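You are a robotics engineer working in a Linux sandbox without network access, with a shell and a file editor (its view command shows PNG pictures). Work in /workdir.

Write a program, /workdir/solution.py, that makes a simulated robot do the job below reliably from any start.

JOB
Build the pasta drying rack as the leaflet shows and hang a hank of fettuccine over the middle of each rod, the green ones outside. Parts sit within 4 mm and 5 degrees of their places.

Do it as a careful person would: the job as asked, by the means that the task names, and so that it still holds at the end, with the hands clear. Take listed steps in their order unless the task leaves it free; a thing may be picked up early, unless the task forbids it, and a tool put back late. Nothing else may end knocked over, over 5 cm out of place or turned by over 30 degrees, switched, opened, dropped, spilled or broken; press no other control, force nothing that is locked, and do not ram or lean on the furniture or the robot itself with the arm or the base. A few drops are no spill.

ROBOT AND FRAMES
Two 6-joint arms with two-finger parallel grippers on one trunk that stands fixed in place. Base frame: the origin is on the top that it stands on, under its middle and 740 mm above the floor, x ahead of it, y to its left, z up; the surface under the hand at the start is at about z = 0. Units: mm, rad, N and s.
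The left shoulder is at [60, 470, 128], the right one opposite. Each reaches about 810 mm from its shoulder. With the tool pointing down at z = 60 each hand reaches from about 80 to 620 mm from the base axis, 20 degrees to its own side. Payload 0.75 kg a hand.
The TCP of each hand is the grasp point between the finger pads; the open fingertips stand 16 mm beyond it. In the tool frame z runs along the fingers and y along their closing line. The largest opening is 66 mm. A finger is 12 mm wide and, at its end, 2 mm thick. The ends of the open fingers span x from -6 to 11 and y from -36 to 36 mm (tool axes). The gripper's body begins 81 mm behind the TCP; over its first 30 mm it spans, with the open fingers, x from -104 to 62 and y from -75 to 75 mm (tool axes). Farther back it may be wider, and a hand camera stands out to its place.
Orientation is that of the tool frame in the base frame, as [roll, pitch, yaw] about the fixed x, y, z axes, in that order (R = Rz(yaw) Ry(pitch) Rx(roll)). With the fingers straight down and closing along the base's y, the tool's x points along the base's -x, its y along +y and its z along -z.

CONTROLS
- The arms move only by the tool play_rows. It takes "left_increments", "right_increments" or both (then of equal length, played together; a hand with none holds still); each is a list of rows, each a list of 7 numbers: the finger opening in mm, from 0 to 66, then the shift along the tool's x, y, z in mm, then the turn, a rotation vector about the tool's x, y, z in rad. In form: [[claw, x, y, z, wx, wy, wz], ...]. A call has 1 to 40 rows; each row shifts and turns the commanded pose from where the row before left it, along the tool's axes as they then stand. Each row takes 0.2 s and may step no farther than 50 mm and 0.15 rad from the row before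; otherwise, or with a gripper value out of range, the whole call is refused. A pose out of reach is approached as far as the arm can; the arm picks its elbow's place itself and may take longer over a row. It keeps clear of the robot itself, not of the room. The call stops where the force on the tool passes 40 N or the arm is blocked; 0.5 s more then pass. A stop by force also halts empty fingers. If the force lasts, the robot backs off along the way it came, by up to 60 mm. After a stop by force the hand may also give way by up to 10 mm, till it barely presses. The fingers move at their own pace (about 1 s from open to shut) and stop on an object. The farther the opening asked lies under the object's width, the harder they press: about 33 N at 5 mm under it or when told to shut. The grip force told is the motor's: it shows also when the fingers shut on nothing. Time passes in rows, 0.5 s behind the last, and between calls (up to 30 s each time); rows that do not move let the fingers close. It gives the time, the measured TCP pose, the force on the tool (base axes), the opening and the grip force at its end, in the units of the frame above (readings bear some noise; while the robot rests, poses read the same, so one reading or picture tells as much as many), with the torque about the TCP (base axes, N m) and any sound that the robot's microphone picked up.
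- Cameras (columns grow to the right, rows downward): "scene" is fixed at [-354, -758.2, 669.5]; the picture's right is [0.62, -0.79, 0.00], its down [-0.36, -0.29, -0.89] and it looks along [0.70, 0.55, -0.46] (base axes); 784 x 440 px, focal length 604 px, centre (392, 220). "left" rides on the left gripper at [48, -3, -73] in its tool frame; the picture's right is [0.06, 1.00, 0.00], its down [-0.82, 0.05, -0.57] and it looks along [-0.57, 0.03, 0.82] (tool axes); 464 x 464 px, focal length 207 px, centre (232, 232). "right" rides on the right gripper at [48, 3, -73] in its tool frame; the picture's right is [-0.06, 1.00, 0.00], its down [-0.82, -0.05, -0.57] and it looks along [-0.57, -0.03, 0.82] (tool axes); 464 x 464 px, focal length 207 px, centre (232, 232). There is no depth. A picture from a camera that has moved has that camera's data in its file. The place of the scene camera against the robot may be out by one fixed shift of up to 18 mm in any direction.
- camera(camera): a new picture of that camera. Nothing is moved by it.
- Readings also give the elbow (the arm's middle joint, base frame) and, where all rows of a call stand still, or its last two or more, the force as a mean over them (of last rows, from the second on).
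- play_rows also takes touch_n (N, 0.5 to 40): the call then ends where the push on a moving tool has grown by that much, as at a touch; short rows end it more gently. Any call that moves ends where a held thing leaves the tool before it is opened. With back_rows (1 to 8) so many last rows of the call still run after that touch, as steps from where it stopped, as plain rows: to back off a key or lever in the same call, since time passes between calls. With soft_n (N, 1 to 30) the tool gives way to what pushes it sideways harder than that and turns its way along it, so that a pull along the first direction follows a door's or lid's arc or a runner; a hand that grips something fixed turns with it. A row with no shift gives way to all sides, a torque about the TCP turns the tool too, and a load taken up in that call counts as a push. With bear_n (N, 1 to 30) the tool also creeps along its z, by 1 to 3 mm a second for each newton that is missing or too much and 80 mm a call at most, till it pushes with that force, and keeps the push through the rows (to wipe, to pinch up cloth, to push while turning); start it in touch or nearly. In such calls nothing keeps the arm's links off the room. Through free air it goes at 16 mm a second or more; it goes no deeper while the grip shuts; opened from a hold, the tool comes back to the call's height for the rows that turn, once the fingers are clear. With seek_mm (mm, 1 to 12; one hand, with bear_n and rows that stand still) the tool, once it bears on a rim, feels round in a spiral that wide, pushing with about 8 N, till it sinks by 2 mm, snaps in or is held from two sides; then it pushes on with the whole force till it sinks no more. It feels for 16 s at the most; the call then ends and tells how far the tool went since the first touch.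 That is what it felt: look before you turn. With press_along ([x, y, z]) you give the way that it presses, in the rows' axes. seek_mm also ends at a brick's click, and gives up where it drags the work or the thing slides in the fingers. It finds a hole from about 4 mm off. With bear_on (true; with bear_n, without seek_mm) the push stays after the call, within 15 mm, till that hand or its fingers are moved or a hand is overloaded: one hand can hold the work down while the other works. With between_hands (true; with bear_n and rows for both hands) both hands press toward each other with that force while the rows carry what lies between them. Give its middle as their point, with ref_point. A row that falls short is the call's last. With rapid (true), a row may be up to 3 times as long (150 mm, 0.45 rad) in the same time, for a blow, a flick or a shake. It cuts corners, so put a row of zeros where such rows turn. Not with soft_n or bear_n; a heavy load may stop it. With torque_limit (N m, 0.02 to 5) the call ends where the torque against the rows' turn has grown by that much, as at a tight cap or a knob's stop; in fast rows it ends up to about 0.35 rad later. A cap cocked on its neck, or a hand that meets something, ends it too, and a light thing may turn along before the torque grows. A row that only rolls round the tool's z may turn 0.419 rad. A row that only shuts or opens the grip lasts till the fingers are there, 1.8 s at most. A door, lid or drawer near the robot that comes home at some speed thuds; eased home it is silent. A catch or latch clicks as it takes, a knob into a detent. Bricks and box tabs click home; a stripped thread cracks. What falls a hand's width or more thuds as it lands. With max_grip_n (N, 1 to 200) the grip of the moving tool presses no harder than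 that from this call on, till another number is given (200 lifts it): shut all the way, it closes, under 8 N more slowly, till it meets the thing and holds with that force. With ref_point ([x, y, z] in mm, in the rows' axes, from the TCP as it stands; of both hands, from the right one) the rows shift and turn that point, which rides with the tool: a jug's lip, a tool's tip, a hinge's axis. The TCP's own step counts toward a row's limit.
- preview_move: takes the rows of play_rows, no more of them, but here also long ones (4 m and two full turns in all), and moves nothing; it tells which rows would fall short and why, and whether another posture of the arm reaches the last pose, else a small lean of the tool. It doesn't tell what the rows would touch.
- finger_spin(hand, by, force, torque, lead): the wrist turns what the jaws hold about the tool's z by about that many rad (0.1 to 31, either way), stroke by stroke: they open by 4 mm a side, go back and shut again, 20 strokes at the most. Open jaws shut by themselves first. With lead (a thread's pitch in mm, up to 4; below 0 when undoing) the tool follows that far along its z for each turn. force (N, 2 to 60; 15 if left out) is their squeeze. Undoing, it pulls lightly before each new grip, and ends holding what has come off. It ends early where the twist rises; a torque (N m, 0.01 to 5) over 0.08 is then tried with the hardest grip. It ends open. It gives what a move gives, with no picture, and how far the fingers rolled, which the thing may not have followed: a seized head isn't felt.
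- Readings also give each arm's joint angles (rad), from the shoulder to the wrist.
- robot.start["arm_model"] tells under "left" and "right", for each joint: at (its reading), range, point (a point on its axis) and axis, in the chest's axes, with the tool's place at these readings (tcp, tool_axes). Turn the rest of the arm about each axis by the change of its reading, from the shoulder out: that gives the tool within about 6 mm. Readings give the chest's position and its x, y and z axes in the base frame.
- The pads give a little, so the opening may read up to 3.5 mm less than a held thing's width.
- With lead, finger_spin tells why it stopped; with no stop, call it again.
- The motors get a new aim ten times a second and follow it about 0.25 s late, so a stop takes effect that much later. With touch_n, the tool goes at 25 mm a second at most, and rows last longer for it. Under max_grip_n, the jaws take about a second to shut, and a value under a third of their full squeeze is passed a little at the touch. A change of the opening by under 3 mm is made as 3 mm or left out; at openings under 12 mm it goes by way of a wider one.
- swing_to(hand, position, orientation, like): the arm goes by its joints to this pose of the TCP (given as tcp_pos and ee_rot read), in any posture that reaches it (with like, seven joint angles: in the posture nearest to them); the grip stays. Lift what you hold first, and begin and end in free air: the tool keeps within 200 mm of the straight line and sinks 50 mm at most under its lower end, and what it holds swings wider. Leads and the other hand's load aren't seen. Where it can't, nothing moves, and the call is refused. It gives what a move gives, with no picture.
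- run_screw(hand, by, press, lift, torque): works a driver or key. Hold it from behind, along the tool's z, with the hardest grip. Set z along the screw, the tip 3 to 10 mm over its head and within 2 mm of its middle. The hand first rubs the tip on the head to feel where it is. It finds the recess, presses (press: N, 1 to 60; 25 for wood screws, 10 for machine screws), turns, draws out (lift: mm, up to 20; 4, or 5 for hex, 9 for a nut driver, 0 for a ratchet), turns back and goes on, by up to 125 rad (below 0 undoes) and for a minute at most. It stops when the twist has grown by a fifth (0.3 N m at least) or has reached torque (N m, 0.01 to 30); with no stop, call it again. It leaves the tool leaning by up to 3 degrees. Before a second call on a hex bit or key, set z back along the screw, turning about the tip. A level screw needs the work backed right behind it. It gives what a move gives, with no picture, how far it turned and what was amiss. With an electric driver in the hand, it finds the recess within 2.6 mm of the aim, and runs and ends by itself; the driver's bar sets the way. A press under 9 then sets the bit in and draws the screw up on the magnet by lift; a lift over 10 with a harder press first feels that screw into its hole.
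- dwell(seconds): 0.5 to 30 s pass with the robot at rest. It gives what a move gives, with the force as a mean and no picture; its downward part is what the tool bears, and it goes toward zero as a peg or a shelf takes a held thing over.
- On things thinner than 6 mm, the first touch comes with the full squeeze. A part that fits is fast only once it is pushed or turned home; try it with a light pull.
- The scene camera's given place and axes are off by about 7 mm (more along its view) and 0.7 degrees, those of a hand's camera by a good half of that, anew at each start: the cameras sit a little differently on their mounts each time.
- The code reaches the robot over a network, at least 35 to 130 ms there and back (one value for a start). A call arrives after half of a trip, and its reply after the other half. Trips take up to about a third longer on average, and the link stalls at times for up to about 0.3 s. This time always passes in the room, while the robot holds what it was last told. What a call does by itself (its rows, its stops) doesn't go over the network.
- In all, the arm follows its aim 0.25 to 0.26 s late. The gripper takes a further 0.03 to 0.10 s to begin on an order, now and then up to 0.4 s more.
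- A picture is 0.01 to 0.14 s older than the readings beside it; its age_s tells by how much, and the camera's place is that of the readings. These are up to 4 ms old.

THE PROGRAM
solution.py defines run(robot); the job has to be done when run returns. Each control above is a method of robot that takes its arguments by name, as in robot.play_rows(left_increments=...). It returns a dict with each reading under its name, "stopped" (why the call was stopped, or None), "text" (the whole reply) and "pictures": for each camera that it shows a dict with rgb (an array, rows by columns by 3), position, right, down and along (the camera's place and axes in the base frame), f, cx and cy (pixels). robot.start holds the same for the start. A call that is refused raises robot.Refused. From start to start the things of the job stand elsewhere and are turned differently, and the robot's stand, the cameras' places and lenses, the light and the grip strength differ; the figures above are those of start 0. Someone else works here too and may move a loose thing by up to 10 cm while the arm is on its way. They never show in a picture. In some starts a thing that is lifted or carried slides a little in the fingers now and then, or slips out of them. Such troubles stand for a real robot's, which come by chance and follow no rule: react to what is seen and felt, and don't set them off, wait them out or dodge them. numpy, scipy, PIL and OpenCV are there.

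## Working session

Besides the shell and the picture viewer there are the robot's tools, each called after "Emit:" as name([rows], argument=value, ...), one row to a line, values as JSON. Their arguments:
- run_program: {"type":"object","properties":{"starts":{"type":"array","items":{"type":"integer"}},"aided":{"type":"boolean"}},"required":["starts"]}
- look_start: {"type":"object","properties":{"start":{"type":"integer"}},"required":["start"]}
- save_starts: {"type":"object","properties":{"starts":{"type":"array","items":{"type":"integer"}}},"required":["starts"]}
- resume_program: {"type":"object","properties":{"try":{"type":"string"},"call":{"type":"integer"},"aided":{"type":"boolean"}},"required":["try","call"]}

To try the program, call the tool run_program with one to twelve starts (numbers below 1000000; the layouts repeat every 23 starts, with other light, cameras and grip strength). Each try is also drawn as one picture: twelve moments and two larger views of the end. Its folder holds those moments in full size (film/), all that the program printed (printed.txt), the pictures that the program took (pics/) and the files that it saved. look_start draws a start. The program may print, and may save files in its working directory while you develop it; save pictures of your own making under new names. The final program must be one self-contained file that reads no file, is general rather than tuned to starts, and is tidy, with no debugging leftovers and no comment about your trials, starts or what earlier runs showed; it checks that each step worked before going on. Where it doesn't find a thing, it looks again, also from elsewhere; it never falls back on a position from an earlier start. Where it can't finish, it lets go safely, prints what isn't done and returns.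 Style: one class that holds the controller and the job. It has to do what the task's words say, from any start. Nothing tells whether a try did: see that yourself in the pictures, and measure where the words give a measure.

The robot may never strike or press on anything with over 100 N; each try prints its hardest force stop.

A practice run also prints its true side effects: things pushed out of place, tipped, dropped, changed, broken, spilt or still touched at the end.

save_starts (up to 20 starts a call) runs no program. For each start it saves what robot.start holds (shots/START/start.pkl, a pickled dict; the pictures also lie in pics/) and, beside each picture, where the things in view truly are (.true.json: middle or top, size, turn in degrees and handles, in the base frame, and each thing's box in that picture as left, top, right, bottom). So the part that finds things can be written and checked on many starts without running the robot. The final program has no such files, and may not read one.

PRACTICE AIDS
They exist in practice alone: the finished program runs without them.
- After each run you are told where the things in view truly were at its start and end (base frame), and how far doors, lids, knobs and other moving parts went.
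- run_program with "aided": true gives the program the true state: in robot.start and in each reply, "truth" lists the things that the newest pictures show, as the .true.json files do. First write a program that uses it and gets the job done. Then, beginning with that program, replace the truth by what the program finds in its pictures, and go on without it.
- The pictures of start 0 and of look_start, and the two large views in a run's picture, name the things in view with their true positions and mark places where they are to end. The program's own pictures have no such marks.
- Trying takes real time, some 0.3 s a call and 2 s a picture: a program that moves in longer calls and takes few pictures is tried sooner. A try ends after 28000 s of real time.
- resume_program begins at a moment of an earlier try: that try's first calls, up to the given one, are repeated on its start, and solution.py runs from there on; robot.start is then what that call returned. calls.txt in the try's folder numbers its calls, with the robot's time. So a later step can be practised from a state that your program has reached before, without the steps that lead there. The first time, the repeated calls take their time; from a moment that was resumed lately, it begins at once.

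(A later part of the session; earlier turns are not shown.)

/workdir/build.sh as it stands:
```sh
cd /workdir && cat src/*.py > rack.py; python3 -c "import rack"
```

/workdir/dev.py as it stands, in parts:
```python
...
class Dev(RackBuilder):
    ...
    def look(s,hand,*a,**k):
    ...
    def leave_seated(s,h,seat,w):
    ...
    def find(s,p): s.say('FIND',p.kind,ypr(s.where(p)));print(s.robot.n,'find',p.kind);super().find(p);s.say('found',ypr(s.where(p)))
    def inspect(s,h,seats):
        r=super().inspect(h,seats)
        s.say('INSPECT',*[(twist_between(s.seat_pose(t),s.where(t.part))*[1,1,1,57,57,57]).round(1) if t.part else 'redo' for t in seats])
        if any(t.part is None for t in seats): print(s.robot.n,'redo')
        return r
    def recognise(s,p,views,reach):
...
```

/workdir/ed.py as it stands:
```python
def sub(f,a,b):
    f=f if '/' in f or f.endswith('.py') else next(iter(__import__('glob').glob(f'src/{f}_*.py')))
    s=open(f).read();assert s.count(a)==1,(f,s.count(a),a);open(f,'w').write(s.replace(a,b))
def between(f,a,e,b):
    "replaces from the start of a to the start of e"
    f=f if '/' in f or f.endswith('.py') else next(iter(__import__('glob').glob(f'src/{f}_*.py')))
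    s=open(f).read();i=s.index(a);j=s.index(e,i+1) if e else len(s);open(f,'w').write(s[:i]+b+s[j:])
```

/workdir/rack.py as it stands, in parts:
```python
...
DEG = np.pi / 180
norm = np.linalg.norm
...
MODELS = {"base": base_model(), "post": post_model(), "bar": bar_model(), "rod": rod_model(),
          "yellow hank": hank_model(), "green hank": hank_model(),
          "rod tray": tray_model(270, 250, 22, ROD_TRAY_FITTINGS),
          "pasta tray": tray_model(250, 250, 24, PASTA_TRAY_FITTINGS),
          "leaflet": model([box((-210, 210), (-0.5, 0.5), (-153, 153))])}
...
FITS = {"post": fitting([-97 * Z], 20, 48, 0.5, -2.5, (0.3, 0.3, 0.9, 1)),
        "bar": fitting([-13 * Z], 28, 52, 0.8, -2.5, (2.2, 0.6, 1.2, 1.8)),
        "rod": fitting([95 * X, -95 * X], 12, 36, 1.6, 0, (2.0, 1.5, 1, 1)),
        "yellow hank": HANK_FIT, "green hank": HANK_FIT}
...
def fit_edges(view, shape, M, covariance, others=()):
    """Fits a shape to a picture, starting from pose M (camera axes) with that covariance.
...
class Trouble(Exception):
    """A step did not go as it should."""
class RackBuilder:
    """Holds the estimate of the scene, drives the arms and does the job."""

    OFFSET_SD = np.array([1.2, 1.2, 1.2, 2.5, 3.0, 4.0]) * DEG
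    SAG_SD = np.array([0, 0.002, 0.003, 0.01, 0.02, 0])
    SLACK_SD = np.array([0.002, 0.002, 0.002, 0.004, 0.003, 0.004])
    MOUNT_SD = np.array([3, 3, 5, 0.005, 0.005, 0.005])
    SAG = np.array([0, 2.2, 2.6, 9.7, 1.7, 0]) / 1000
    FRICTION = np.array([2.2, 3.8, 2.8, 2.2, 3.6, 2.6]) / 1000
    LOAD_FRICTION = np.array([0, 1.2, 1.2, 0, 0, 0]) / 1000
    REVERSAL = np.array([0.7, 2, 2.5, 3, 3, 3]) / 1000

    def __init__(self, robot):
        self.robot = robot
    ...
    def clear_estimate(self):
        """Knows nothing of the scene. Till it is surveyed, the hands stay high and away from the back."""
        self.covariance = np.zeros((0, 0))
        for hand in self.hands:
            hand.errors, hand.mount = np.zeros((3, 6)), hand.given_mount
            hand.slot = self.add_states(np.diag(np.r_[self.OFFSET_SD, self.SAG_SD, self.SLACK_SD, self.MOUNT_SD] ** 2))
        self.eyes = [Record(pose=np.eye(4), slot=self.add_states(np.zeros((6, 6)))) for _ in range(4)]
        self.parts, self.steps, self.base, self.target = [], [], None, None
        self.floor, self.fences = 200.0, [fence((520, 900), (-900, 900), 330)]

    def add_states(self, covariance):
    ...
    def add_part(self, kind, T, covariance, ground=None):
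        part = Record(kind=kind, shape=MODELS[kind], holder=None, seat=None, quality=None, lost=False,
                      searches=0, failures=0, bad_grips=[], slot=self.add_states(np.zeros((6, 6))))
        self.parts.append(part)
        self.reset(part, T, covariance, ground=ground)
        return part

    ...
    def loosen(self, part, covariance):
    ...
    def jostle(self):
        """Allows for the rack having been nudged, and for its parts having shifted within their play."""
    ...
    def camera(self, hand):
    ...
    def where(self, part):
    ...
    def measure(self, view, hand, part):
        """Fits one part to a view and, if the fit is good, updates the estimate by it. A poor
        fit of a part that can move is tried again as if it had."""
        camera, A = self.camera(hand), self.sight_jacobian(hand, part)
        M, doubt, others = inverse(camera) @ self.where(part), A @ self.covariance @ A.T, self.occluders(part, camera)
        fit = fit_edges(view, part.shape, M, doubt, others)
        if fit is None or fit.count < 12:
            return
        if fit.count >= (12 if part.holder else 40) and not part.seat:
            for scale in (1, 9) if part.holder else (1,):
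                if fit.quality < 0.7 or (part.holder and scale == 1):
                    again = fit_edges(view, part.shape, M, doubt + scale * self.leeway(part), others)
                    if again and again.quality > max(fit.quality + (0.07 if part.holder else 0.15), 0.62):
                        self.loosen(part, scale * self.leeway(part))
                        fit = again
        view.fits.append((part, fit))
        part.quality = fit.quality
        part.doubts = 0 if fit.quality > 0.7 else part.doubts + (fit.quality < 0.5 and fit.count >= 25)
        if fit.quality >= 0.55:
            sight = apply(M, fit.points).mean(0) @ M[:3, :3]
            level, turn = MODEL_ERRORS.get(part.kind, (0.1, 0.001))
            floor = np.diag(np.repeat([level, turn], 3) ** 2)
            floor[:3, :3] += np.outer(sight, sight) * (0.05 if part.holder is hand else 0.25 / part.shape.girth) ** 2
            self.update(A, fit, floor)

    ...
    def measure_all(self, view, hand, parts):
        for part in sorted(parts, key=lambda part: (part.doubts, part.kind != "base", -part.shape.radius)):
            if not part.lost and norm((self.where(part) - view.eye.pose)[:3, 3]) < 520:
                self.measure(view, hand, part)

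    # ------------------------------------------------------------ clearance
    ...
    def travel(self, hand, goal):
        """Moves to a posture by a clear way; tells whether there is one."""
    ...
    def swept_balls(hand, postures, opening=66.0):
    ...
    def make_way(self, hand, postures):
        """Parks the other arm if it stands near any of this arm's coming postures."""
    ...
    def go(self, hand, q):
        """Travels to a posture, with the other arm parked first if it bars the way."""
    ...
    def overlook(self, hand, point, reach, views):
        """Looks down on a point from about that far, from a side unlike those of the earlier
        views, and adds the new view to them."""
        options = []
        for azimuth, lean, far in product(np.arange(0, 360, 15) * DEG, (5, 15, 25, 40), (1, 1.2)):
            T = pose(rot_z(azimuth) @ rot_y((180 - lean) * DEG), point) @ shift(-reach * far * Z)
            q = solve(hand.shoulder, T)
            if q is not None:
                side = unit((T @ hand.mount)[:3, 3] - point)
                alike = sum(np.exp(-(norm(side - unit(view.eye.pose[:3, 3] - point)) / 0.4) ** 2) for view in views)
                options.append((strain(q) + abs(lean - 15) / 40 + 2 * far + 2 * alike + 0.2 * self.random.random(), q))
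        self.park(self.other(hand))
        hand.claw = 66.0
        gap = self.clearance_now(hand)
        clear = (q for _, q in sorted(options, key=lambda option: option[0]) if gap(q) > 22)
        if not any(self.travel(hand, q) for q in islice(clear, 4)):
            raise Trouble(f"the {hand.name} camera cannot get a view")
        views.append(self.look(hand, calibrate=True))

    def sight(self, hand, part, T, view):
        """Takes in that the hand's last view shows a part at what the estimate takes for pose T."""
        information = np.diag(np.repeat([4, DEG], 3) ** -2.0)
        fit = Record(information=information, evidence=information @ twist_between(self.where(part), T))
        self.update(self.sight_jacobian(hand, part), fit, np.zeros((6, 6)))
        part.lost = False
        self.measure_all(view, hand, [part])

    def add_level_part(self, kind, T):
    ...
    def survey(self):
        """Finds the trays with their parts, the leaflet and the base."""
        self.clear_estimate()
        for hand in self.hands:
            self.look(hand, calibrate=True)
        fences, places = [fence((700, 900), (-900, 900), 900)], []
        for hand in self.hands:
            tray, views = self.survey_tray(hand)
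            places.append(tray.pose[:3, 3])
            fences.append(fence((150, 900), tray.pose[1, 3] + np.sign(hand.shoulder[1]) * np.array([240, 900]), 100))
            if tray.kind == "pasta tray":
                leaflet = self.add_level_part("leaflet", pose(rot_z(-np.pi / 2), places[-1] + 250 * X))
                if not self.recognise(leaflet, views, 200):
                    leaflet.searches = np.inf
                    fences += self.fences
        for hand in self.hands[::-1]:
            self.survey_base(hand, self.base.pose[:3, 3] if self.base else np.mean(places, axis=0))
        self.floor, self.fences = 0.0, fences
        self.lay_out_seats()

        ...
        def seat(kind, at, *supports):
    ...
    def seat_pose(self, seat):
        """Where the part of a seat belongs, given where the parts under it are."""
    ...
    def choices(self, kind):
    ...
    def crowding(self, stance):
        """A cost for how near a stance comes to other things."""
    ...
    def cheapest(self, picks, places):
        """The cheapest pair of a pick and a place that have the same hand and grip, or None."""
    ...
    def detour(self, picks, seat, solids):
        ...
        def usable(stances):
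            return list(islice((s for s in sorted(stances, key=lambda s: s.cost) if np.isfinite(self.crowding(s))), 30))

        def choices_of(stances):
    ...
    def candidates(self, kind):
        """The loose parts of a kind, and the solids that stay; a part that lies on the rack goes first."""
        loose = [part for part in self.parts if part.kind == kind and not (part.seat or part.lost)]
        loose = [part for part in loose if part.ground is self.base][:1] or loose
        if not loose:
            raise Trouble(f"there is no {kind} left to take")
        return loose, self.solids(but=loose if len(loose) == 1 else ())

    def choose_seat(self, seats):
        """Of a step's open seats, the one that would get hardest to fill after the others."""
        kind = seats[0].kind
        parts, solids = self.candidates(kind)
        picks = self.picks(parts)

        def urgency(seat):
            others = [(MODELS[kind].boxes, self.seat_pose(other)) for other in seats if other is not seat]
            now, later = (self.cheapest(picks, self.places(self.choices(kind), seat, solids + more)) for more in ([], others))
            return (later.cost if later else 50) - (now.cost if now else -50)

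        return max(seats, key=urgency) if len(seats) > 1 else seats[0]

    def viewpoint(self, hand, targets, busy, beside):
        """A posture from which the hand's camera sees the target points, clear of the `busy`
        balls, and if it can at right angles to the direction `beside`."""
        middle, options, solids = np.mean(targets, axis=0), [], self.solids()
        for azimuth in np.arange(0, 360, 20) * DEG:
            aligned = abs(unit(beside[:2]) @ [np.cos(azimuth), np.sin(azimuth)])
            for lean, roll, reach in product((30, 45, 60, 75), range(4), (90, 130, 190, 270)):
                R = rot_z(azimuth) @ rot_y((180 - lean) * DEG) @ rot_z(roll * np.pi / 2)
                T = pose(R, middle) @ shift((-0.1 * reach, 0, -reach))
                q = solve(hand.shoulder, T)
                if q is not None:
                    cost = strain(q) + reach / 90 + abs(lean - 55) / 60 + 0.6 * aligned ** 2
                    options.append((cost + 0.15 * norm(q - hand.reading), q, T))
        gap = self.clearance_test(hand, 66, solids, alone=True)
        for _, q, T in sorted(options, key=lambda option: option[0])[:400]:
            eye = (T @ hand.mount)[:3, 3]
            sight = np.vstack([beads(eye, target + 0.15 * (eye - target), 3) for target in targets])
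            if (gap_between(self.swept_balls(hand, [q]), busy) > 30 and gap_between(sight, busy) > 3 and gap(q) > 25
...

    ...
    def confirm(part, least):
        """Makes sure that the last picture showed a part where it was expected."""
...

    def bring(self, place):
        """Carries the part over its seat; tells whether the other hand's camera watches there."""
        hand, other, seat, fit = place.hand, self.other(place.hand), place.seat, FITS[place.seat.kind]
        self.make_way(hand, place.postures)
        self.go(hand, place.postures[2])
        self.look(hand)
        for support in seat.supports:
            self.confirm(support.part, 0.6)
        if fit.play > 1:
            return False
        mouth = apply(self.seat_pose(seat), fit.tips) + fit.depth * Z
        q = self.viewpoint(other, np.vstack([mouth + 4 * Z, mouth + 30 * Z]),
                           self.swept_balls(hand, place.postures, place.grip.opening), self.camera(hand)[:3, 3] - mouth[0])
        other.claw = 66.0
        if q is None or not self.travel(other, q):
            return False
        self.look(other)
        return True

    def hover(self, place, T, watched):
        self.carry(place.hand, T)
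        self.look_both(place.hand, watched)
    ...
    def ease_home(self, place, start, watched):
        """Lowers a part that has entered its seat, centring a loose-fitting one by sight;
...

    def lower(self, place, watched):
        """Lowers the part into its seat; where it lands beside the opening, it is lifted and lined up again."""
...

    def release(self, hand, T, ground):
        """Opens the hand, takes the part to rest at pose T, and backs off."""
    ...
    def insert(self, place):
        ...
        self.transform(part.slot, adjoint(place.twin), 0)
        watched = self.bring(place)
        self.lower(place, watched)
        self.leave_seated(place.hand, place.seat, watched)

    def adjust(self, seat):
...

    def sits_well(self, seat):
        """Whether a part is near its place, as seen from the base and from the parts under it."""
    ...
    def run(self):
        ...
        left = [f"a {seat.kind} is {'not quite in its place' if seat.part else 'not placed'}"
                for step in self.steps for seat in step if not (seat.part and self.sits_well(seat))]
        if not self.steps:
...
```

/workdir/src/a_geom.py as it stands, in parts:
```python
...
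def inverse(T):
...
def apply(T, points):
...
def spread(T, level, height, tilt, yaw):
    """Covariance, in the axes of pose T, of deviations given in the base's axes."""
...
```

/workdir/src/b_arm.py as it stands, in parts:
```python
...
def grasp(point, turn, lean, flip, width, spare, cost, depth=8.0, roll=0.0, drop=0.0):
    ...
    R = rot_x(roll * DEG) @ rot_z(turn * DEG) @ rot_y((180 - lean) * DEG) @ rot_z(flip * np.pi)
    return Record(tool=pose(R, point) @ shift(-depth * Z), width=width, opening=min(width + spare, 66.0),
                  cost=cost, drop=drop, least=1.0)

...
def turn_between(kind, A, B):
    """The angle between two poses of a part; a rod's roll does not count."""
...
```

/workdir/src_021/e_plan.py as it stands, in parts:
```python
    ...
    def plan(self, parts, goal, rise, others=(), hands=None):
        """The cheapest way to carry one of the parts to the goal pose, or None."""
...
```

```bash
cd /workdir && cat > e1.py <<'E'
from ed import *
# priors
sub('d','''    SAG_SD = np.array([0, 0.002, 0.003, 0.01, 0.02, 0])
''','''    FLEX = np.array([0, 0, 0, 8, 8, 0]) / 1000
    FLEX_SD = np.array([0, 1.5, 3, 8, 8, 0]) / 1000
''')
sub('d','''            hand.errors, hand.mount = np.zeros((3, 6)), hand.given_mount
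            hand.slot = self.add_states(np.diag(np.r_[self.OFFSET_SD, self.SAG_SD,''','''            hand.errors, hand.mount = np.outer((0, 1, 0), self.FLEX), hand.given_mount
            hand.slot = self.add_states(np.diag(np.r_[self.OFFSET_SD, self.FLEX_SD,''')
sub('d','OFFSET_SD = np.array([1.2, 1.2, 1.2, 2.5, 3.0, 4.0])','OFFSET_SD = np.array([1.3, 0.8, 0.8, 2.7, 2.2, 3.5])')
# ownership
sub('d','''holder=None, seat=None, quality=None, lost=False,
''','''holder=None, seat=None, quality=None, lost=False, finder=None,
''')
sub('d','''        for part in sorted(parts, key=lambda part: (part.doubts, part.kind != "base", -part.shape.radius)):
            if not part.lost and norm((self.where(part) - view.eye.pose)[:3, 3]) < 520:
                self.measure(view, hand, part)
''','''        """Till the base has tied the two arms' frames together, each hand measures only what it has found."""
        for part in sorted(parts, key=lambda part: (part.doubts, part.kind != "base", -part.shape.radius)):
            known = self.steps or (part.ground or part).finder is hand
            if known and not part.lost and norm((self.where(part) - view.eye.pose)[:3, 3]) < 520:
                self.measure(view, hand, part)
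''')
sub('d','''        fit = fit_edges(view, part.shape, M, doubt, others)
        if fit is None or fit.count < 12:
            return
''','''        vague = np.trace(doubt[:3, :3]) > 14 ** 2
        fit = None if vague and part.kind in FITS else fit_edges(view, part.shape, M, doubt, others)
        if fit is None or fit.count < (30 if vague else 12):
            return
''')
sub('d','''        part.quality = fit.quality
''','''        part.quality = np.average([fit.quality, 0.75], weights=[fit.count, 15])
''')
sub('e','''        part.lost = False
        self.measure_all(view, hand, [part])
''','''        part.lost, part.finder = False, hand
        self.measure_all(view, hand, [part])
''')
sub('e','(5, 15, 25, 40), (1, 1.2)):','(5, 15, 25, 40), (1, 1.2, max(1.3, 280 / reach))):')
# detour classes
sub('b','''opening=min(width + spare, 66.0),
                  cost=cost,''','''opening=min(width + spare, 66.0),
                  depth=depth, cost=cost,''')
sub('f','''            return list(islice((s for s in sorted(stances, key=lambda s: s.cost) if np.isfinite(self.crowding(s))), 30))
''','''            sorts = {}
            for s in sorted(stances, key=lambda s: s.cost):
                alike = sorts.setdefault((s.hand.name, s.grip.width, s.grip.depth), [])
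                if len(alike) < 12 and np.isfinite(self.crowding(s)):
                    alike.append(s)
            return sum(sorts.values(), [])
''')
between('f','    def choose_seat','    def viewpoint','''    def choose_seat(self, seats):
        """Of a step's open seats, the one that would get hardest to fill after the others,
        or else the one that keeps the rack best in balance."""
        if len(seats) == 1:
            return seats[0]
        kind = seats[0].kind
        parts, solids = self.candidates(kind)
        picks = [self.picks([part]) for part in parts]
        moment = sum(seat.home[1, 3] for step in self.steps for seat in step if seat.part)

        def costs(seat, more):
            places = self.places(self.choices(kind), seat, solids + more)
            return [plan.cost if (plan := self.cheapest(stances, places)) else 30 for stances in picks]

        def urgency(seat):
            others = [(MODELS[kind].boxes, self.seat_pose(other)) for other in seats if other is not seat]
            now = min(costs(seat, []))
            return np.mean(costs(seat, others)) - now + 30 * (now == 30) - abs(moment + seat.home[1, 3]) / 40

        return max(seats, key=urgency)

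''')
sub('f','''        if not loose:
            raise Trouble''','''        if not loose:
            for part in self.parts:
                if part.kind == kind:
                    part.searches %= 4
            raise Trouble''')
# watch
between('g','    def bring','    def hover','''    def bring(self, place):
        """Carries the part over its seat."""
        self.make_way(place.hand, place.postures)
        self.go(place.hand, place.postures[2])
        self.look(place.hand)
        for support in place.seat.supports:
            self.confirm(support.part, 0.6)

    def watch(self, place):
        """Turns the other hand's camera on a seat; tells whether it has a view."""
        hand, other, fit = place.hand, self.other(place.hand), FITS[place.seat.kind]
        mouth = apply(self.seat_pose(place.seat), fit.tips) + fit.depth * Z
        q = self.viewpoint(other, np.vstack([mouth + 4 * Z, mouth + 30 * Z]),
                           self.swept_balls(hand, place.postures, place.grip.opening), self.camera(hand)[:3, 3] - mouth[0])
        other.claw = 66.0
        if q is None or not self.travel(other, q):
            return False
        self.look(other)
        return True

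''')
between('g','    def lower','    def release','''    def lower(self, place):
        """Lowers the part into its seat; where it lands beside the opening, it is lifted and lined up again.
        The other camera helps with a tight fit or a second try; tells whether it has."""
        fit, watched = FITS[place.seat.kind], False
        enter = self.enter_tilted if place.seat.kind == "post" else self.enter_straight
        for attempt in range(6):
            if attempt == (fit.play > 1) and not place.seat.kind.endswith("hank"):
                watched = self.watch(place)
            if enter(place, watched, attempt) and self.ease_home(place, fit.depth - 7, watched):
                return watched
            self.jostle()
        raise Trouble(f"the {place.seat.kind} does not go into its place")

''')
sub('g','''        watched = self.bring(place)
        self.lower(place, watched)
        self.leave_seated(place.hand, place.seat, watched)
''','''        self.bring(place)
        self.leave_seated(place.hand, place.seat, self.lower(place))
''')
between('g','    def sits_well','    def inspect','''    def sits_well(self, seat, tolerance=3.0):
        """Whether a part is near its place, as seen from the base and from the parts under it."""
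        goal, home, T = self.seat_pose(seat), self.base.pose @ seat.home, self.where(seat.part)
        error = apply(inverse(goal), T[:3, 3])
        if FITS[seat.kind].play > 1:
            error[0] = abs(error[0]) + abs(apply(inverse(goal), home[:3, 3])[0])
        return norm(error) < tolerance and turn_between(seat.kind, goal, T) < (tolerance + 1) * DEG

''')
sub('g','if not (seat.part and self.sits_well(seat))]','if not (seat.part and self.sits_well(seat, 4.0))]')
E
python3 e1.py && sh build.sh && (python3 plan0.py 8 20 7 0 1 2 3 4 5 6 9 10 > p1.txt & python3 plan0.py 11 12 13 14 15 16 17 18 19 21 22 >p2.txt; wait; cat p1.txt p2.txt)
```

```text
8 r0w22 | l0w22 | r1w47 | r1w47 | l1w12 | r3w12 | r4w12 | l1w12 | r1w22s18/0 | r0w22 | r1w22s18/0 | r1w22s18/0 9s
20 r0w22 | r1w22 | r1w47 | r1w47 | l1w12 | r1w12 | r3w12 | l0w12 | r0w22 | r0w22 | r1w22s18/0 | r1w22 9s
7 r0w22 | l0w22 | r1w47 | r1w47 | l1w12 | l1w12 | r2w12 | l0w12 | r0w22 | r0w22 | r1w22 | r1w22s18/0 9s
0 r0w22 | l0w22 | r2w24 | r2w47 | l1w12 | l1w12 | l1w12 | l4w12 | r1w22s18/0 | r1w22s18/0 | r8w22s35/10 | r1w22s18/0 11s
1 l0w22 | l1w22 | r3w24 | r3w47 | l1w12 | l0w12 | l0w12 | l3w12 | r4w22s35/10 | r1w22s18/0 | r10w50s18/0 | r1w22s18/0 13s
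2 l1w22 | l0w22 | r3w47 | r1w47 | l1w12 | l1w12 | l2w12 | l2w12 | r0w22 | r1w22s18/0 | r2w22s18/0 | r1w22s18/0 9s
3 r1w22 | l0w22 | r1w47 | r2w47 | l1w12 | l0w12 | l1w12 | l2w12 | r1w22s18/0 | r1w22s18/0 | r6w22s35/10 | r1w22s18/0 10s
4 l0w22 | l0w22 | r1w47 | r1w47 | l1w12 | l1w12 | l1w12 | l1w12 | r0w22 | via r11w50 | r0w22 | r1w22 | r6w22s35/10 11s
5 r1w22 | l0w22 | r2w24 | r3w47 | l1w12 | l0w12 | l0w12 | l1w12 | r1w22s18/0 | r3w22s18/0 | r1w22s18/0 | r8w22s35/10 11s
6 r1w22 | l1w22 | r2w24 | r1w47 | l1w12 | l0w12 | l1w12 | l1w12 | r1w22 | via r13w50 | r2w22s18/0 | r6w22s35/10 | r1w22 12s
9 l0w22 | l0w22 | r3w24 | via r3w47 | r2w24 | l1w12 | l1w12 | l1w12 | l1w12 | r4w22s35/10 | r1w22s18/0 | r12w50s18/0 | r2w22s18/0 11s
10 l0w22 | l1w22 | r2w24 | r1w47 | l1w12 | l0w12 | l1w12 | l1w12 | r1w22s18/0 | r1w22s18/0 | r1w22s18/0 | r6w22s35/10 10s
11 l0w22 | l0w22 | r2w47 | r2w24 | l1w12 | l0w12 | l0w12 | l1w12 | r3w22s35/10 | r1w22s18/0 | r11w50s18/0 | r1w22s18/0 10s
12 l0w22 | l1w22 | r2w24 | r1w47 | l1w12 | l1w12 | l1w12 | l1w12 | r0w22 | r2w22s18/0 | r1w22 | r6w22s35/10 10s
13 l0w22 | l0w22 | r2w24 | r3w24 | l1w12 | l0w12 | l1w12 | l1w12 | r1w22s18/0 | via r15w50 | r4w22s35/10 | r10w50s18/0 | r1w22s18/0 12s
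14 l1w22 | l1w22 | r1w47 | r1w47 | l1w12 | l1w12 | l2w12 | l2w12 | r0w22 | r0w22 | r1w22s18/0 | r1w22 8s
15 l0w22 | l0w22 | r1w47 | r1w47 | l1w12 | l1w12 | l2w12 | l2w12 | r0w22 | r0w22 | r3w22 | r1w22s18/0 9s
16 r1w22 | l1w22 | r4w24 | r1w47 | l1w12 | l2w12 | l2w12 | l2w12 | r1w22s18/0 | r1w22s18/0 | r3w22s18/0 | r1w22s18/0 8s
17 l0w22 | l0w22 | r2w24 | via r2w47 | l1w47 | l1w12 | l1w12 | l2w12 | l3w12 | r2w22s18/0 | r1w22s18/0 | r10w50s18/0 | r1w22s18/0 11s
18 r1w22 | l0w22 | r2w24 | r2w47 | l2w12 | l1w12 | l1w12 | l3w12 | r1w22s18/0 | r1w22s18/0 | r1w22s18/0 | r6w22s35/10 9s
19 r0w22 | l0w22 | r1w47 | r1w47 | l1w12 | l2w12 | l2w12 | l2w12 | r0w22 | r0w22 | r1w22 | r1w22s18/0 9s
21 l0w22 | l1w22 | r1w47 | r1w47 | l1w12 | l0w12 | l0w12 | l3w12 | r1w22s18/0 | r1w22s18/0 | r1w22 | r2w22s18/0 10s
22 l0w22 | l1w22 | r2w47 | r1w47 | l1w12 | l0w12 | l1w12 | l1w12 | r1w22s18/0 | r1w22s18/0 | r6w22s35/10 | r1w22s18/0 10s
```

```bash
cd /workdir && cat > e1.py <<'E'
from ed import *
sub('e','''                if not self.recognise(leaflet, views, 200):
                    leaflet.searches''','''                if self.recognise(leaflet, views, 200):
                    self.loosen(leaflet, spread(leaflet.pose, 20, 0, 0, 3))
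                    self.sight(hand, leaflet, leaflet.pose, views[-1])
                else:
                    leaflet.searches''')
E
python3 e1.py && sh build.sh
```

```text
(no output)
```

Emit:
run_program(starts=[31,36,37,38,39,40,58], aided=true)

```text
start 31: the program ran to its end; ended at 591 s after 381 calls; force stops 0; side effects: none; picture: runs/026_start31/film.png
truly, at the start (base frame, mm): drying rack base middle [301.0, -181.0, 12.0], turned 169.0 degrees; rack post middle [417.0, 165.0, 101.0], turned -90.0 degrees; notched arm middle [325.0, -347.0, 17.0], turned -90.0 degrees; rack post middle [417.0, 70.0, 101.0], turned -90.0 degrees; notched arm middle [325.0, -407.0, 17.0], turned -90.0 degrees; drying rod middle [230.0, 145.0, 22.0], turned -90.0 degrees; spinach fettuccine hank middle [235.0, -495.0, 59.0], turned -90.0 degrees; drying rod middle [273.0, 145.0, 22.0], turned -90.0 degrees; egg fettuccine hank middle [295.0, -495.0, 59.0], turned -90.0 degrees; drying rod middle [316.0, 145.0, 22.0], turned -90.0 degrees; egg fettuccine hank middle [415.0, -495.0, 59.0], turned -90.0 degrees; drying rod middle [359.0, 145.0, 22.0], turned -90.0 degrees; spinach fettuccine hank middle [355.0, -495.0, 59.0], turned -90.0 degrees; pasta tray middle [325.0, -435.0, 12.0], turned -90.0 degrees; leaflet middle [610.0, -480.0, 133.0], turned -90.0 degrees; rod tray middle [325.0, 145.0, 11.0], turned -90.0 degrees
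truly, at the end (base frame, mm): drying rack base middle [302.0, -181.0, 12.0], turned 169.0 degrees; rack post middle [209.0, -163.0, 101.0], turned -101.0 degrees; notched arm middle [208.0, -162.0, 182.0], turned -11.0 degrees; rack post middle [395.0, -199.0, 101.0], turned 169.0 degrees; notched arm middle [394.0, -199.0, 182.0], turned -11.0 degrees; drying rod middle [294.0, -210.0, 189.0], turned 169.0 degrees; spinach fettuccine hank middle [318.0, -102.0, 143.0], turned 169.0 degrees; drying rod middle [284.0, -259.0, 189.0], turned 169.0 degrees; egg fettuccine hank middle [296.0, -210.0, 143.0], turned -11.0 degrees; drying rod middle [320.0, -102.0, 189.0], turned -11.0 degrees; egg fettuccine hank middle [307.0, -152.0, 143.0], turned -11.0 degrees; drying rod middle [307.0, -152.0, 189.0], turned 169.0 degrees; spinach fettuccine hank middle [285.0, -259.0, 143.0], turned 169.0 degrees; pasta tray middle [325.0, -435.0, 12.0], turned -90.0 degrees; leaflet middle [610.0, -480.0, 133.0], turned -90.0 degrees; rod tray middle [325.0, 145.0, 11.0], turned -90.0 degrees
117 Trouble: the bar is not where it was
119 find bar
The rack is built and the pasta hangs on it.
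JUDGE ro2/0/0 ro3/0/0 ro3/0/0 ro1/0/0 ye1/0/0 ye1/0/0 ba1/0/0 ba1/0/0 po0/0/0 po0/0/0 gr1/0/0 gr2/0/0

start 36: the program ran to its end; ended at 682 s after 456 calls; force stops 0; side effects: none; picture: runs/026_start36/film.png
truly, at the start (base frame, mm): drying rack base middle [367.0, -35.0, 12.0], turned -16.0 degrees; rack post middle [415.0, 278.0, 101.0], turned -85.0 degrees; notched arm middle [325.0, -247.0, 17.0], turned -90.0 degrees; rack post middle [423.0, 183.0, 101.0], turned -85.0 degrees; notched arm middle [325.0, -307.0, 17.0], turned -90.0 degrees; drying rod middle [230.0, 242.0, 22.0], turned -85.0 degrees; spinach fettuccine hank middle [235.0, -395.0, 59.0], turned -90.0 degrees; drying rod middle [273.0, 245.0, 22.0], turned -85.0 degrees; egg fettuccine hank middle [295.0, -395.0, 59.0], turned -90.0 degrees; drying rod middle [316.0, 249.0, 22.0], turned -85.0 degrees; egg fettuccine hank middle [493.0, -396.0, 39.0], turned -90.0 degrees; drying rod middle [359.0, 253.0, 22.0], turned -85.0 degrees; spinach fettuccine hank middle [355.0, -395.0, 59.0], turned -90.0 degrees; rod tray middle [325.0, 250.0, 11.0], turned -85.0 degrees; pasta tray middle [325.0, -335.0, 12.0], turned -90.0 degrees; leaflet middle [610.0, -380.0, 133.0], turned -90.0 degrees
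truly, at the end (base frame, mm): drying rack base middle [367.0, -35.0, 12.0], turned -16.0 degrees; rack post middle [459.0, -61.0, 101.0], turned -16.0 degrees; notched arm middle [276.0, -9.0, 182.0], turned 164.0 degrees; rack post middle [276.0, -9.0, 101.0], turned -106.0 degrees; notched arm middle [459.0, -61.0, 182.0], turned 164.0 degrees; drying rod middle [376.0, -7.0, 189.0], turned -16.0 degrees; spinach fettuccine hank middle [347.0, -113.0, 143.0], turned -16.0 degrees; drying rod middle [391.0, 42.0, 189.0], turned 164.0 degrees; egg fettuccine hank middle [361.0, -64.0, 143.0], turned 164.0 degrees; drying rod middle [360.0, -64.0, 189.0], turned 164.0 degrees; egg fettuccine hank middle [376.0, -7.0, 143.0], turned -16.0 degrees; drying rod middle [346.0, -112.0, 189.0], turned 164.0 degrees; spinach fettuccine hank middle [391.0, 42.0, 143.0], turned -16.0 degrees; pasta tray middle [325.0, -335.0, 12.0], turned -90.0 degrees; rod tray middle [325.0, 250.0, 11.0], turned -85.0 degrees; leaflet middle [610.0, -380.0, 133.0], turned -90.0 degrees
33 find yellow hank
318 adjust
344 setdown yellow hank
The rack is built and the pasta hangs on it.
JUDGE ro1/0/0 ro2/0/0 ro1/0/0 ro1/0/0 ye2/0/0 ye1/0/0 ba0/0/0 ba1/0/0 po1/0/0 po0/0/0 gr2/0/0 gr2/0/0

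start 37: the program ran to its end; ended at 658 s after 462 calls; force stops 0; side effects: none; picture: runs/026_start37/film.png
truly, at the start (base frame, mm): drying rack base middle [281.0, -48.0, 12.0], turned 95.0 degrees; rack post middle [417.0, 265.0, 101.0], turned -90.0 degrees; notched arm middle [325.0, -247.0, 17.0], turned -90.0 degrees; rack post middle [417.0, 170.0, 101.0], turned -90.0 degrees; notched arm middle [325.0, -307.0, 17.0], turned -90.0 degrees; drying rod middle [230.0, 245.0, 22.0], turned -90.0 degrees; spinach fettuccine hank middle [235.0, -395.0, 59.0], turned -90.0 degrees; drying rod middle [273.0, 245.0, 22.0], turned -90.0 degrees; egg fettuccine hank middle [295.0, -395.0, 59.0], turned -90.0 degrees; drying rod middle [316.0, 245.0, 22.0], turned -90.0 degrees; egg fettuccine hank middle [415.0, -395.0, 59.0], turned -90.0 degrees; drying rod middle [359.0, 245.0, 22.0], turned -90.0 degrees; spinach fettuccine hank middle [355.0, -395.0, 59.0], turned -90.0 degrees; pasta tray middle [325.0, -335.0, 12.0], turned -90.0 degrees; rod tray middle [325.0, 245.0, 11.0], turned -90.0 degrees; leaflet middle [613.0, -373.0, 133.0], turned -91.0 degrees
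truly, at the end (base frame, mm): drying rack base middle [281.0, -48.0, 12.0], turned 95.0 degrees; rack post middle [290.0, -143.0, 101.0], turned -85.0 degrees; notched arm middle [290.0, -142.0, 182.0], turned -85.0 degrees; rack post middle [273.0, 46.0, 101.0], turned -175.0 degrees; notched arm middle [273.0, 46.0, 182.0], turned 95.0 degrees; drying rod middle [362.0, -44.0, 189.0], turned 95.0 degrees; spinach fettuccine hank middle [362.0, -43.0, 143.0], turned 95.0 degrees; drying rod middle [202.0, -57.0, 189.0], turned 95.0 degrees; egg fettuccine hank middle [251.0, -53.0, 143.0], turned -85.0 degrees; drying rod middle [311.0, -47.0, 189.0], turned 95.0 degrees; egg fettuccine hank middle [311.0, -45.0, 143.0], turned -84.0 degrees; drying rod middle [252.0, -53.0, 189.0], turned 95.0 degrees; spinach fettuccine hank middle [202.0, -57.0, 143.0], turned -85.0 degrees; pasta tray middle [325.0, -335.0, 12.0], turned -90.0 degrees; rod tray middle [325.0, 245.0, 11.0], turned -90.0 degrees; leaflet middle [613.0, -373.0, 133.0], turned -91.0 degrees
  !! 139 play_rows stopped in row 5 (right hand): the held thing left the tool; the commanded pose is now the measured one []
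139 Trouble: the right arm was stopped: stopped in row 5 (right hand): the held thing left the tool; the commanded pose is now the measured one
143 find bar
289 redo
376 adjust
The rack is built and the pasta hangs on it.
JUDGE ro3/0/0 ro2/0/0 ro2/0/0 ro3/0/0 ye2/0/0 ye0/1/0 ba1/0/0 ba1/0/0 po1/0/0 po1/0/0 gr2/0/0 gr2/0/0

start 38: the program ran to its end; ended at 652 s after 455 calls; force stops 0; side effects: none; picture: runs/026_start38/film.png
truly, at the start (base frame, mm): drying rack base middle [253.0, -43.0, 12.0], turned -96.0 degrees; rack post middle [422.0, 266.0, 101.0], turned -91.0 degrees; notched arm middle [326.0, -237.0, 17.0], turned -90.0 degrees; rack post middle [421.0, 171.0, 101.0], turned -91.0 degrees; notched arm middle [326.0, -297.0, 17.0], turned -90.0 degrees; drying rod middle [235.0, 249.0, 22.0], turned -91.0 degrees; spinach fettuccine hank middle [236.0, -385.0, 59.0], turned -90.0 degrees; drying rod middle [278.0, 248.0, 22.0], turned -91.0 degrees; egg fettuccine hank middle [296.0, -385.0, 59.0], turned -90.0 degrees; drying rod middle [321.0, 248.0, 22.0], turned -91.0 degrees; egg fettuccine hank middle [416.0, -385.0, 59.0], turned -90.0 degrees; drying rod middle [364.0, 247.0, 22.0], turned -91.0 degrees; spinach fettuccine hank middle [356.0, -385.0, 59.0], turned -90.0 degrees; rod tray middle [330.0, 248.0, 11.0], turned -91.0 degrees; pasta tray middle [326.0, -325.0, 12.0], turned -90.0 degrees; leaflet middle [614.0, -429.0, 133.0], turned -88.0 degrees
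truly, at the end (base frame, mm): drying rack base middle [253.0, -43.0, 12.0], turned -96.0 degrees; rack post middle [243.0, -137.0, 101.0], turned -96.0 degrees; notched arm middle [243.0, -137.0, 182.0], turned 84.0 degrees; rack post middle [264.0, 51.0, 101.0], turned -96.0 degrees; notched arm middle [263.0, 51.0, 182.0], turned 84.0 degrees; drying rod middle [333.0, -53.0, 189.0], turned 84.0 degrees; spinach fettuccine hank middle [333.0, -54.0, 143.0], turned 84.0 degrees; drying rod middle [173.0, -37.0, 189.0], turned 84.0 degrees; egg fettuccine hank middle [283.0, -48.0, 143.0], turned -96.0 degrees; drying rod middle [282.0, -48.0, 189.0], turned 84.0 degrees; egg fettuccine hank middle [223.0, -39.0, 143.0], turned -96.0 degrees; drying rod middle [223.0, -40.0, 189.0], turned 84.0 degrees; spinach fettuccine hank middle [173.0, -41.0, 143.0], turned -96.0 degrees; pasta tray middle [326.0, -325.0, 12.0], turned -90.0 degrees; rod tray middle [330.0, 248.0, 11.0], turned -91.0 degrees; leaflet middle [614.0, -429.0, 133.0], turned -88.0 degrees
340 adjust
388 adjust
398 Trouble: the right arm cannot reach its aim
426 adjust
Not done: a green hank is not quite in its place.
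JUDGE ro2/0/0 ro2/0/0 ro2/0/0 ro0/0/0 ye2/0/0 ye1/0/0 ba0/0/0 ba0/0/0 po0/0/0 po1/0/0 gr3/0/0 gr6/0/0

start 39: the program ran to its end; ended at 681 s after 436 calls; force stops 0; side effects: none; picture: runs/026_start39/film.png
truly, at the start (base frame, mm): drying rack base middle [394.0, -52.0, 12.0], turned -75.0 degrees; rack post middle [417.0, 265.0, 101.0], turned -90.0 degrees; notched arm middle [327.0, -251.0, 17.0], turned -91.0 degrees; rack post middle [417.0, 170.0, 101.0], turned -90.0 degrees; notched arm middle [326.0, -311.0, 17.0], turned -91.0 degrees; drying rod middle [230.0, 245.0, 22.0], turned -90.0 degrees; spinach fettuccine hank middle [235.0, -397.0, 59.0], turned -91.0 degrees; drying rod middle [273.0, 245.0, 22.0], turned -90.0 degrees; egg fettuccine hank middle [295.0, -398.0, 59.0], turned -91.0 degrees; drying rod middle [316.0, 245.0, 22.0], turned -90.0 degrees; egg fettuccine hank middle [415.0, -400.0, 59.0], turned -91.0 degrees; drying rod middle [359.0, 245.0, 22.0], turned -90.0 degrees; spinach fettuccine hank middle [355.0, -399.0, 59.0], turned -91.0 degrees; rod tray middle [325.0, 245.0, 11.0], turned -90.0 degrees; pasta tray middle [326.0, -339.0, 12.0], turned -91.0 degrees; leaflet middle [614.0, -384.0, 133.0], turned -90.0 degrees
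truly, at the end (base frame, mm): drying rack base middle [394.0, -51.0, 12.0], turned -75.0 degrees; rack post middle [369.0, 40.0, 101.0], turned -75.0 degrees; notched arm middle [419.0, -144.0, 182.0], turned 106.0 degrees; rack post middle [419.0, -143.0, 101.0], turned -74.0 degrees; notched arm middle [369.0, 40.0, 182.0], turned 105.0 degrees; drying rod middle [316.0, -72.0, 189.0], turned 105.0 degrees; spinach fettuccine hank middle [316.0, -70.0, 143.0], turned 105.0 degrees; drying rod middle [471.0, -32.0, 189.0], turned -75.0 degrees; egg fettuccine hank middle [364.0, -58.0, 143.0], turned 105.0 degrees; drying rod middle [365.0, -59.0, 189.0], turned 105.0 degrees; egg fettuccine hank middle [423.0, -45.0, 143.0], turned -75.0 degrees; drying rod middle [423.0, -44.0, 189.0], turned 105.0 degrees; spinach fettuccine hank middle [471.0, -31.0, 143.0], turned -75.0 degrees; pasta tray middle [326.0, -339.0, 12.0], turned -91.0 degrees; rod tray middle [325.0, 245.0, 11.0], turned -90.0 degrees; leaflet middle [614.0, -384.0, 133.0], turned -90.0 degrees
94 Trouble: the bar is not where it was
96 find bar
115 setdown bar
411 adjust
The rack is built and the pasta hangs on it.
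JUDGE ro1/0/0 ro2/0/0 ro0/0/0 ro1/0/0 ye1/0/0 ye2/0/0 ba1/1/0 ba1/0/0 po1/0/0 po0/1/0 gr2/0/0 gr1/0/0

start 40: the program ran to its end; ended at 612 s after 414 calls; force stops 0; side effects: none; picture: runs/026_start40/film.png
truly, at the start (base frame, mm): drying rack base middle [350.0, -48.0, 12.0], turned 125.0 degrees; rack post middle [417.0, 265.0, 101.0], turned -90.0 degrees; notched arm middle [323.0, -250.0, 17.0], turned -91.0 degrees; rack post middle [417.0, 170.0, 101.0], turned -90.0 degrees; notched arm middle [322.0, -310.0, 17.0], turned -91.0 degrees; drying rod middle [230.0, 245.0, 22.0], turned -90.0 degrees; spinach fettuccine hank middle [231.0, -397.0, 59.0], turned -91.0 degrees; drying rod middle [273.0, 245.0, 22.0], turned -90.0 degrees; egg fettuccine hank middle [291.0, -397.0, 59.0], turned -91.0 degrees; drying rod middle [316.0, 245.0, 22.0], turned -90.0 degrees; egg fettuccine hank middle [411.0, -399.0, 59.0], turned -91.0 degrees; drying rod middle [359.0, 245.0, 22.0], turned -90.0 degrees; spinach fettuccine hank middle [351.0, -398.0, 59.0], turned -91.0 degrees; pasta tray middle [322.0, -338.0, 12.0], turned -91.0 degrees; rod tray middle [325.0, 245.0, 11.0], turned -90.0 degrees; leaflet middle [610.0, -391.0, 133.0], turned -91.0 degrees
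truly, at the end (base frame, mm): drying rack base middle [350.0, -48.0, 12.0], turned 125.0 degrees; rack post middle [405.0, -126.0, 101.0], turned -55.0 degrees; notched arm middle [405.0, -126.0, 182.0], turned -55.0 degrees; rack post middle [296.0, 30.0, 101.0], turned -145.0 degrees; notched arm middle [295.0, 30.0, 182.0], turned 125.0 degrees; drying rod middle [285.0, -94.0, 189.0], turned 125.0 degrees; spinach fettuccine hank middle [284.0, -92.0, 143.0], turned 125.0 degrees; drying rod middle [416.0, -3.0, 189.0], turned -55.0 degrees; egg fettuccine hank middle [325.0, -64.0, 143.0], turned 125.0 degrees; drying rod middle [375.0, -32.0, 189.0], turned 125.0 degrees; egg fettuccine hank middle [375.0, -32.0, 143.0], turned -55.0 degrees; drying rod middle [326.0, -65.0, 189.0], turned 125.0 degrees; spinach fettuccine hank middle [417.0, -3.0, 143.0], turned -55.0 degrees; pasta tray middle [322.0, -338.0, 12.0], turned -91.0 degrees; rod tray middle [325.0, 245.0, 11.0], turned -90.0 degrees; leaflet middle [610.0, -391.0, 133.0], turned -91.0 degrees
130 find bar
388 adjust
The rack is built and the pasta hangs on it.
JUDGE ro1/0/0 ro1/0/0 ro1/0/0 ro1/0/0 ye1/0/0 ye1/0/0 ba1/0/0 ba1/0/0 po1/0/0 po1/0/0 gr2/0/0 gr2/0/0

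start 58: the program ran to its end; ended at 544 s after 379 calls; force stops 0; side effects: none; picture: runs/026_start58/film.png
truly, at the start (base frame, mm): drying rack base middle [249.0, -47.0, 12.0], turned 20.0 degrees; rack post middle [417.0, 265.0, 101.0], turned -90.0 degrees; notched arm middle [332.0, -231.0, 17.0], turned -95.0 degrees; rack post middle [417.0, 170.0, 101.0], turned -90.0 degrees; notched arm middle [327.0, -291.0, 17.0], turned -95.0 degrees; drying rod middle [230.0, 245.0, 22.0], turned -90.0 degrees; spinach fettuccine hank middle [230.0, -371.0, 59.0], turned -95.0 degrees; drying rod middle [273.0, 245.0, 22.0], turned -90.0 degrees; egg fettuccine hank middle [289.0, -376.0, 59.0], turned -95.0 degrees; drying rod middle [316.0, 245.0, 22.0], turned -90.0 degrees; egg fettuccine hank middle [409.0, -387.0, 59.0], turned -95.0 degrees; drying rod middle [359.0, 245.0, 22.0], turned -90.0 degrees; spinach fettuccine hank middle [349.0, -381.0, 59.0], turned -95.0 degrees; pasta tray middle [324.0, -319.0, 12.0], turned -95.0 degrees; rod tray middle [325.0, 245.0, 11.0], turned -90.0 degrees; leaflet middle [613.0, -282.0, 133.0], turned -92.0 degrees
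truly, at the end (base frame, mm): drying rack base middle [249.0, -46.0, 12.0], turned 19.0 degrees; rack post middle [338.0, -15.0, 101.0], turned -71.0 degrees; notched arm middle [158.0, -77.0, 182.0], turned -161.0 degrees; rack post middle [159.0, -77.0, 101.0], turned 109.0 degrees; notched arm middle [339.0, -14.0, 182.0], turned 19.0 degrees; drying rod middle [239.0, -17.0, 189.0], turned -161.0 degrees; spinach fettuccine hank middle [221.0, 30.0, 143.0], turned 19.0 degrees; drying rod middle [222.0, 30.0, 189.0], turned -161.0 degrees; egg fettuccine hank middle [237.0, -18.0, 143.0], turned 19.0 degrees; drying rod middle [259.0, -74.0, 189.0], turned -161.0 degrees; egg fettuccine hank middle [260.0, -74.0, 143.0], turned -161.0 degrees; drying rod middle [275.0, -122.0, 189.0], turned -161.0 degrees; spinach fettuccine hank middle [276.0, -121.0, 143.0], turned -161.0 degrees; pasta tray middle [324.0, -319.0, 12.0], turned -95.0 degrees; rod tray middle [324.0, 245.0, 11.0], turned -90.0 degrees; leaflet middle [613.0, -282.0, 133.0], turned -92.0 degrees
The rack is built and the pasta hangs on it.
JUDGE ro1/0/0 ro1/0/0 ro0/0/0 ro0/0/0 ye2/0/0 ye1/0/0 ba1/0/0 ba1/0/0 po1/0/0 po0/0/0 gr2/0/0 gr1/0/0
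```

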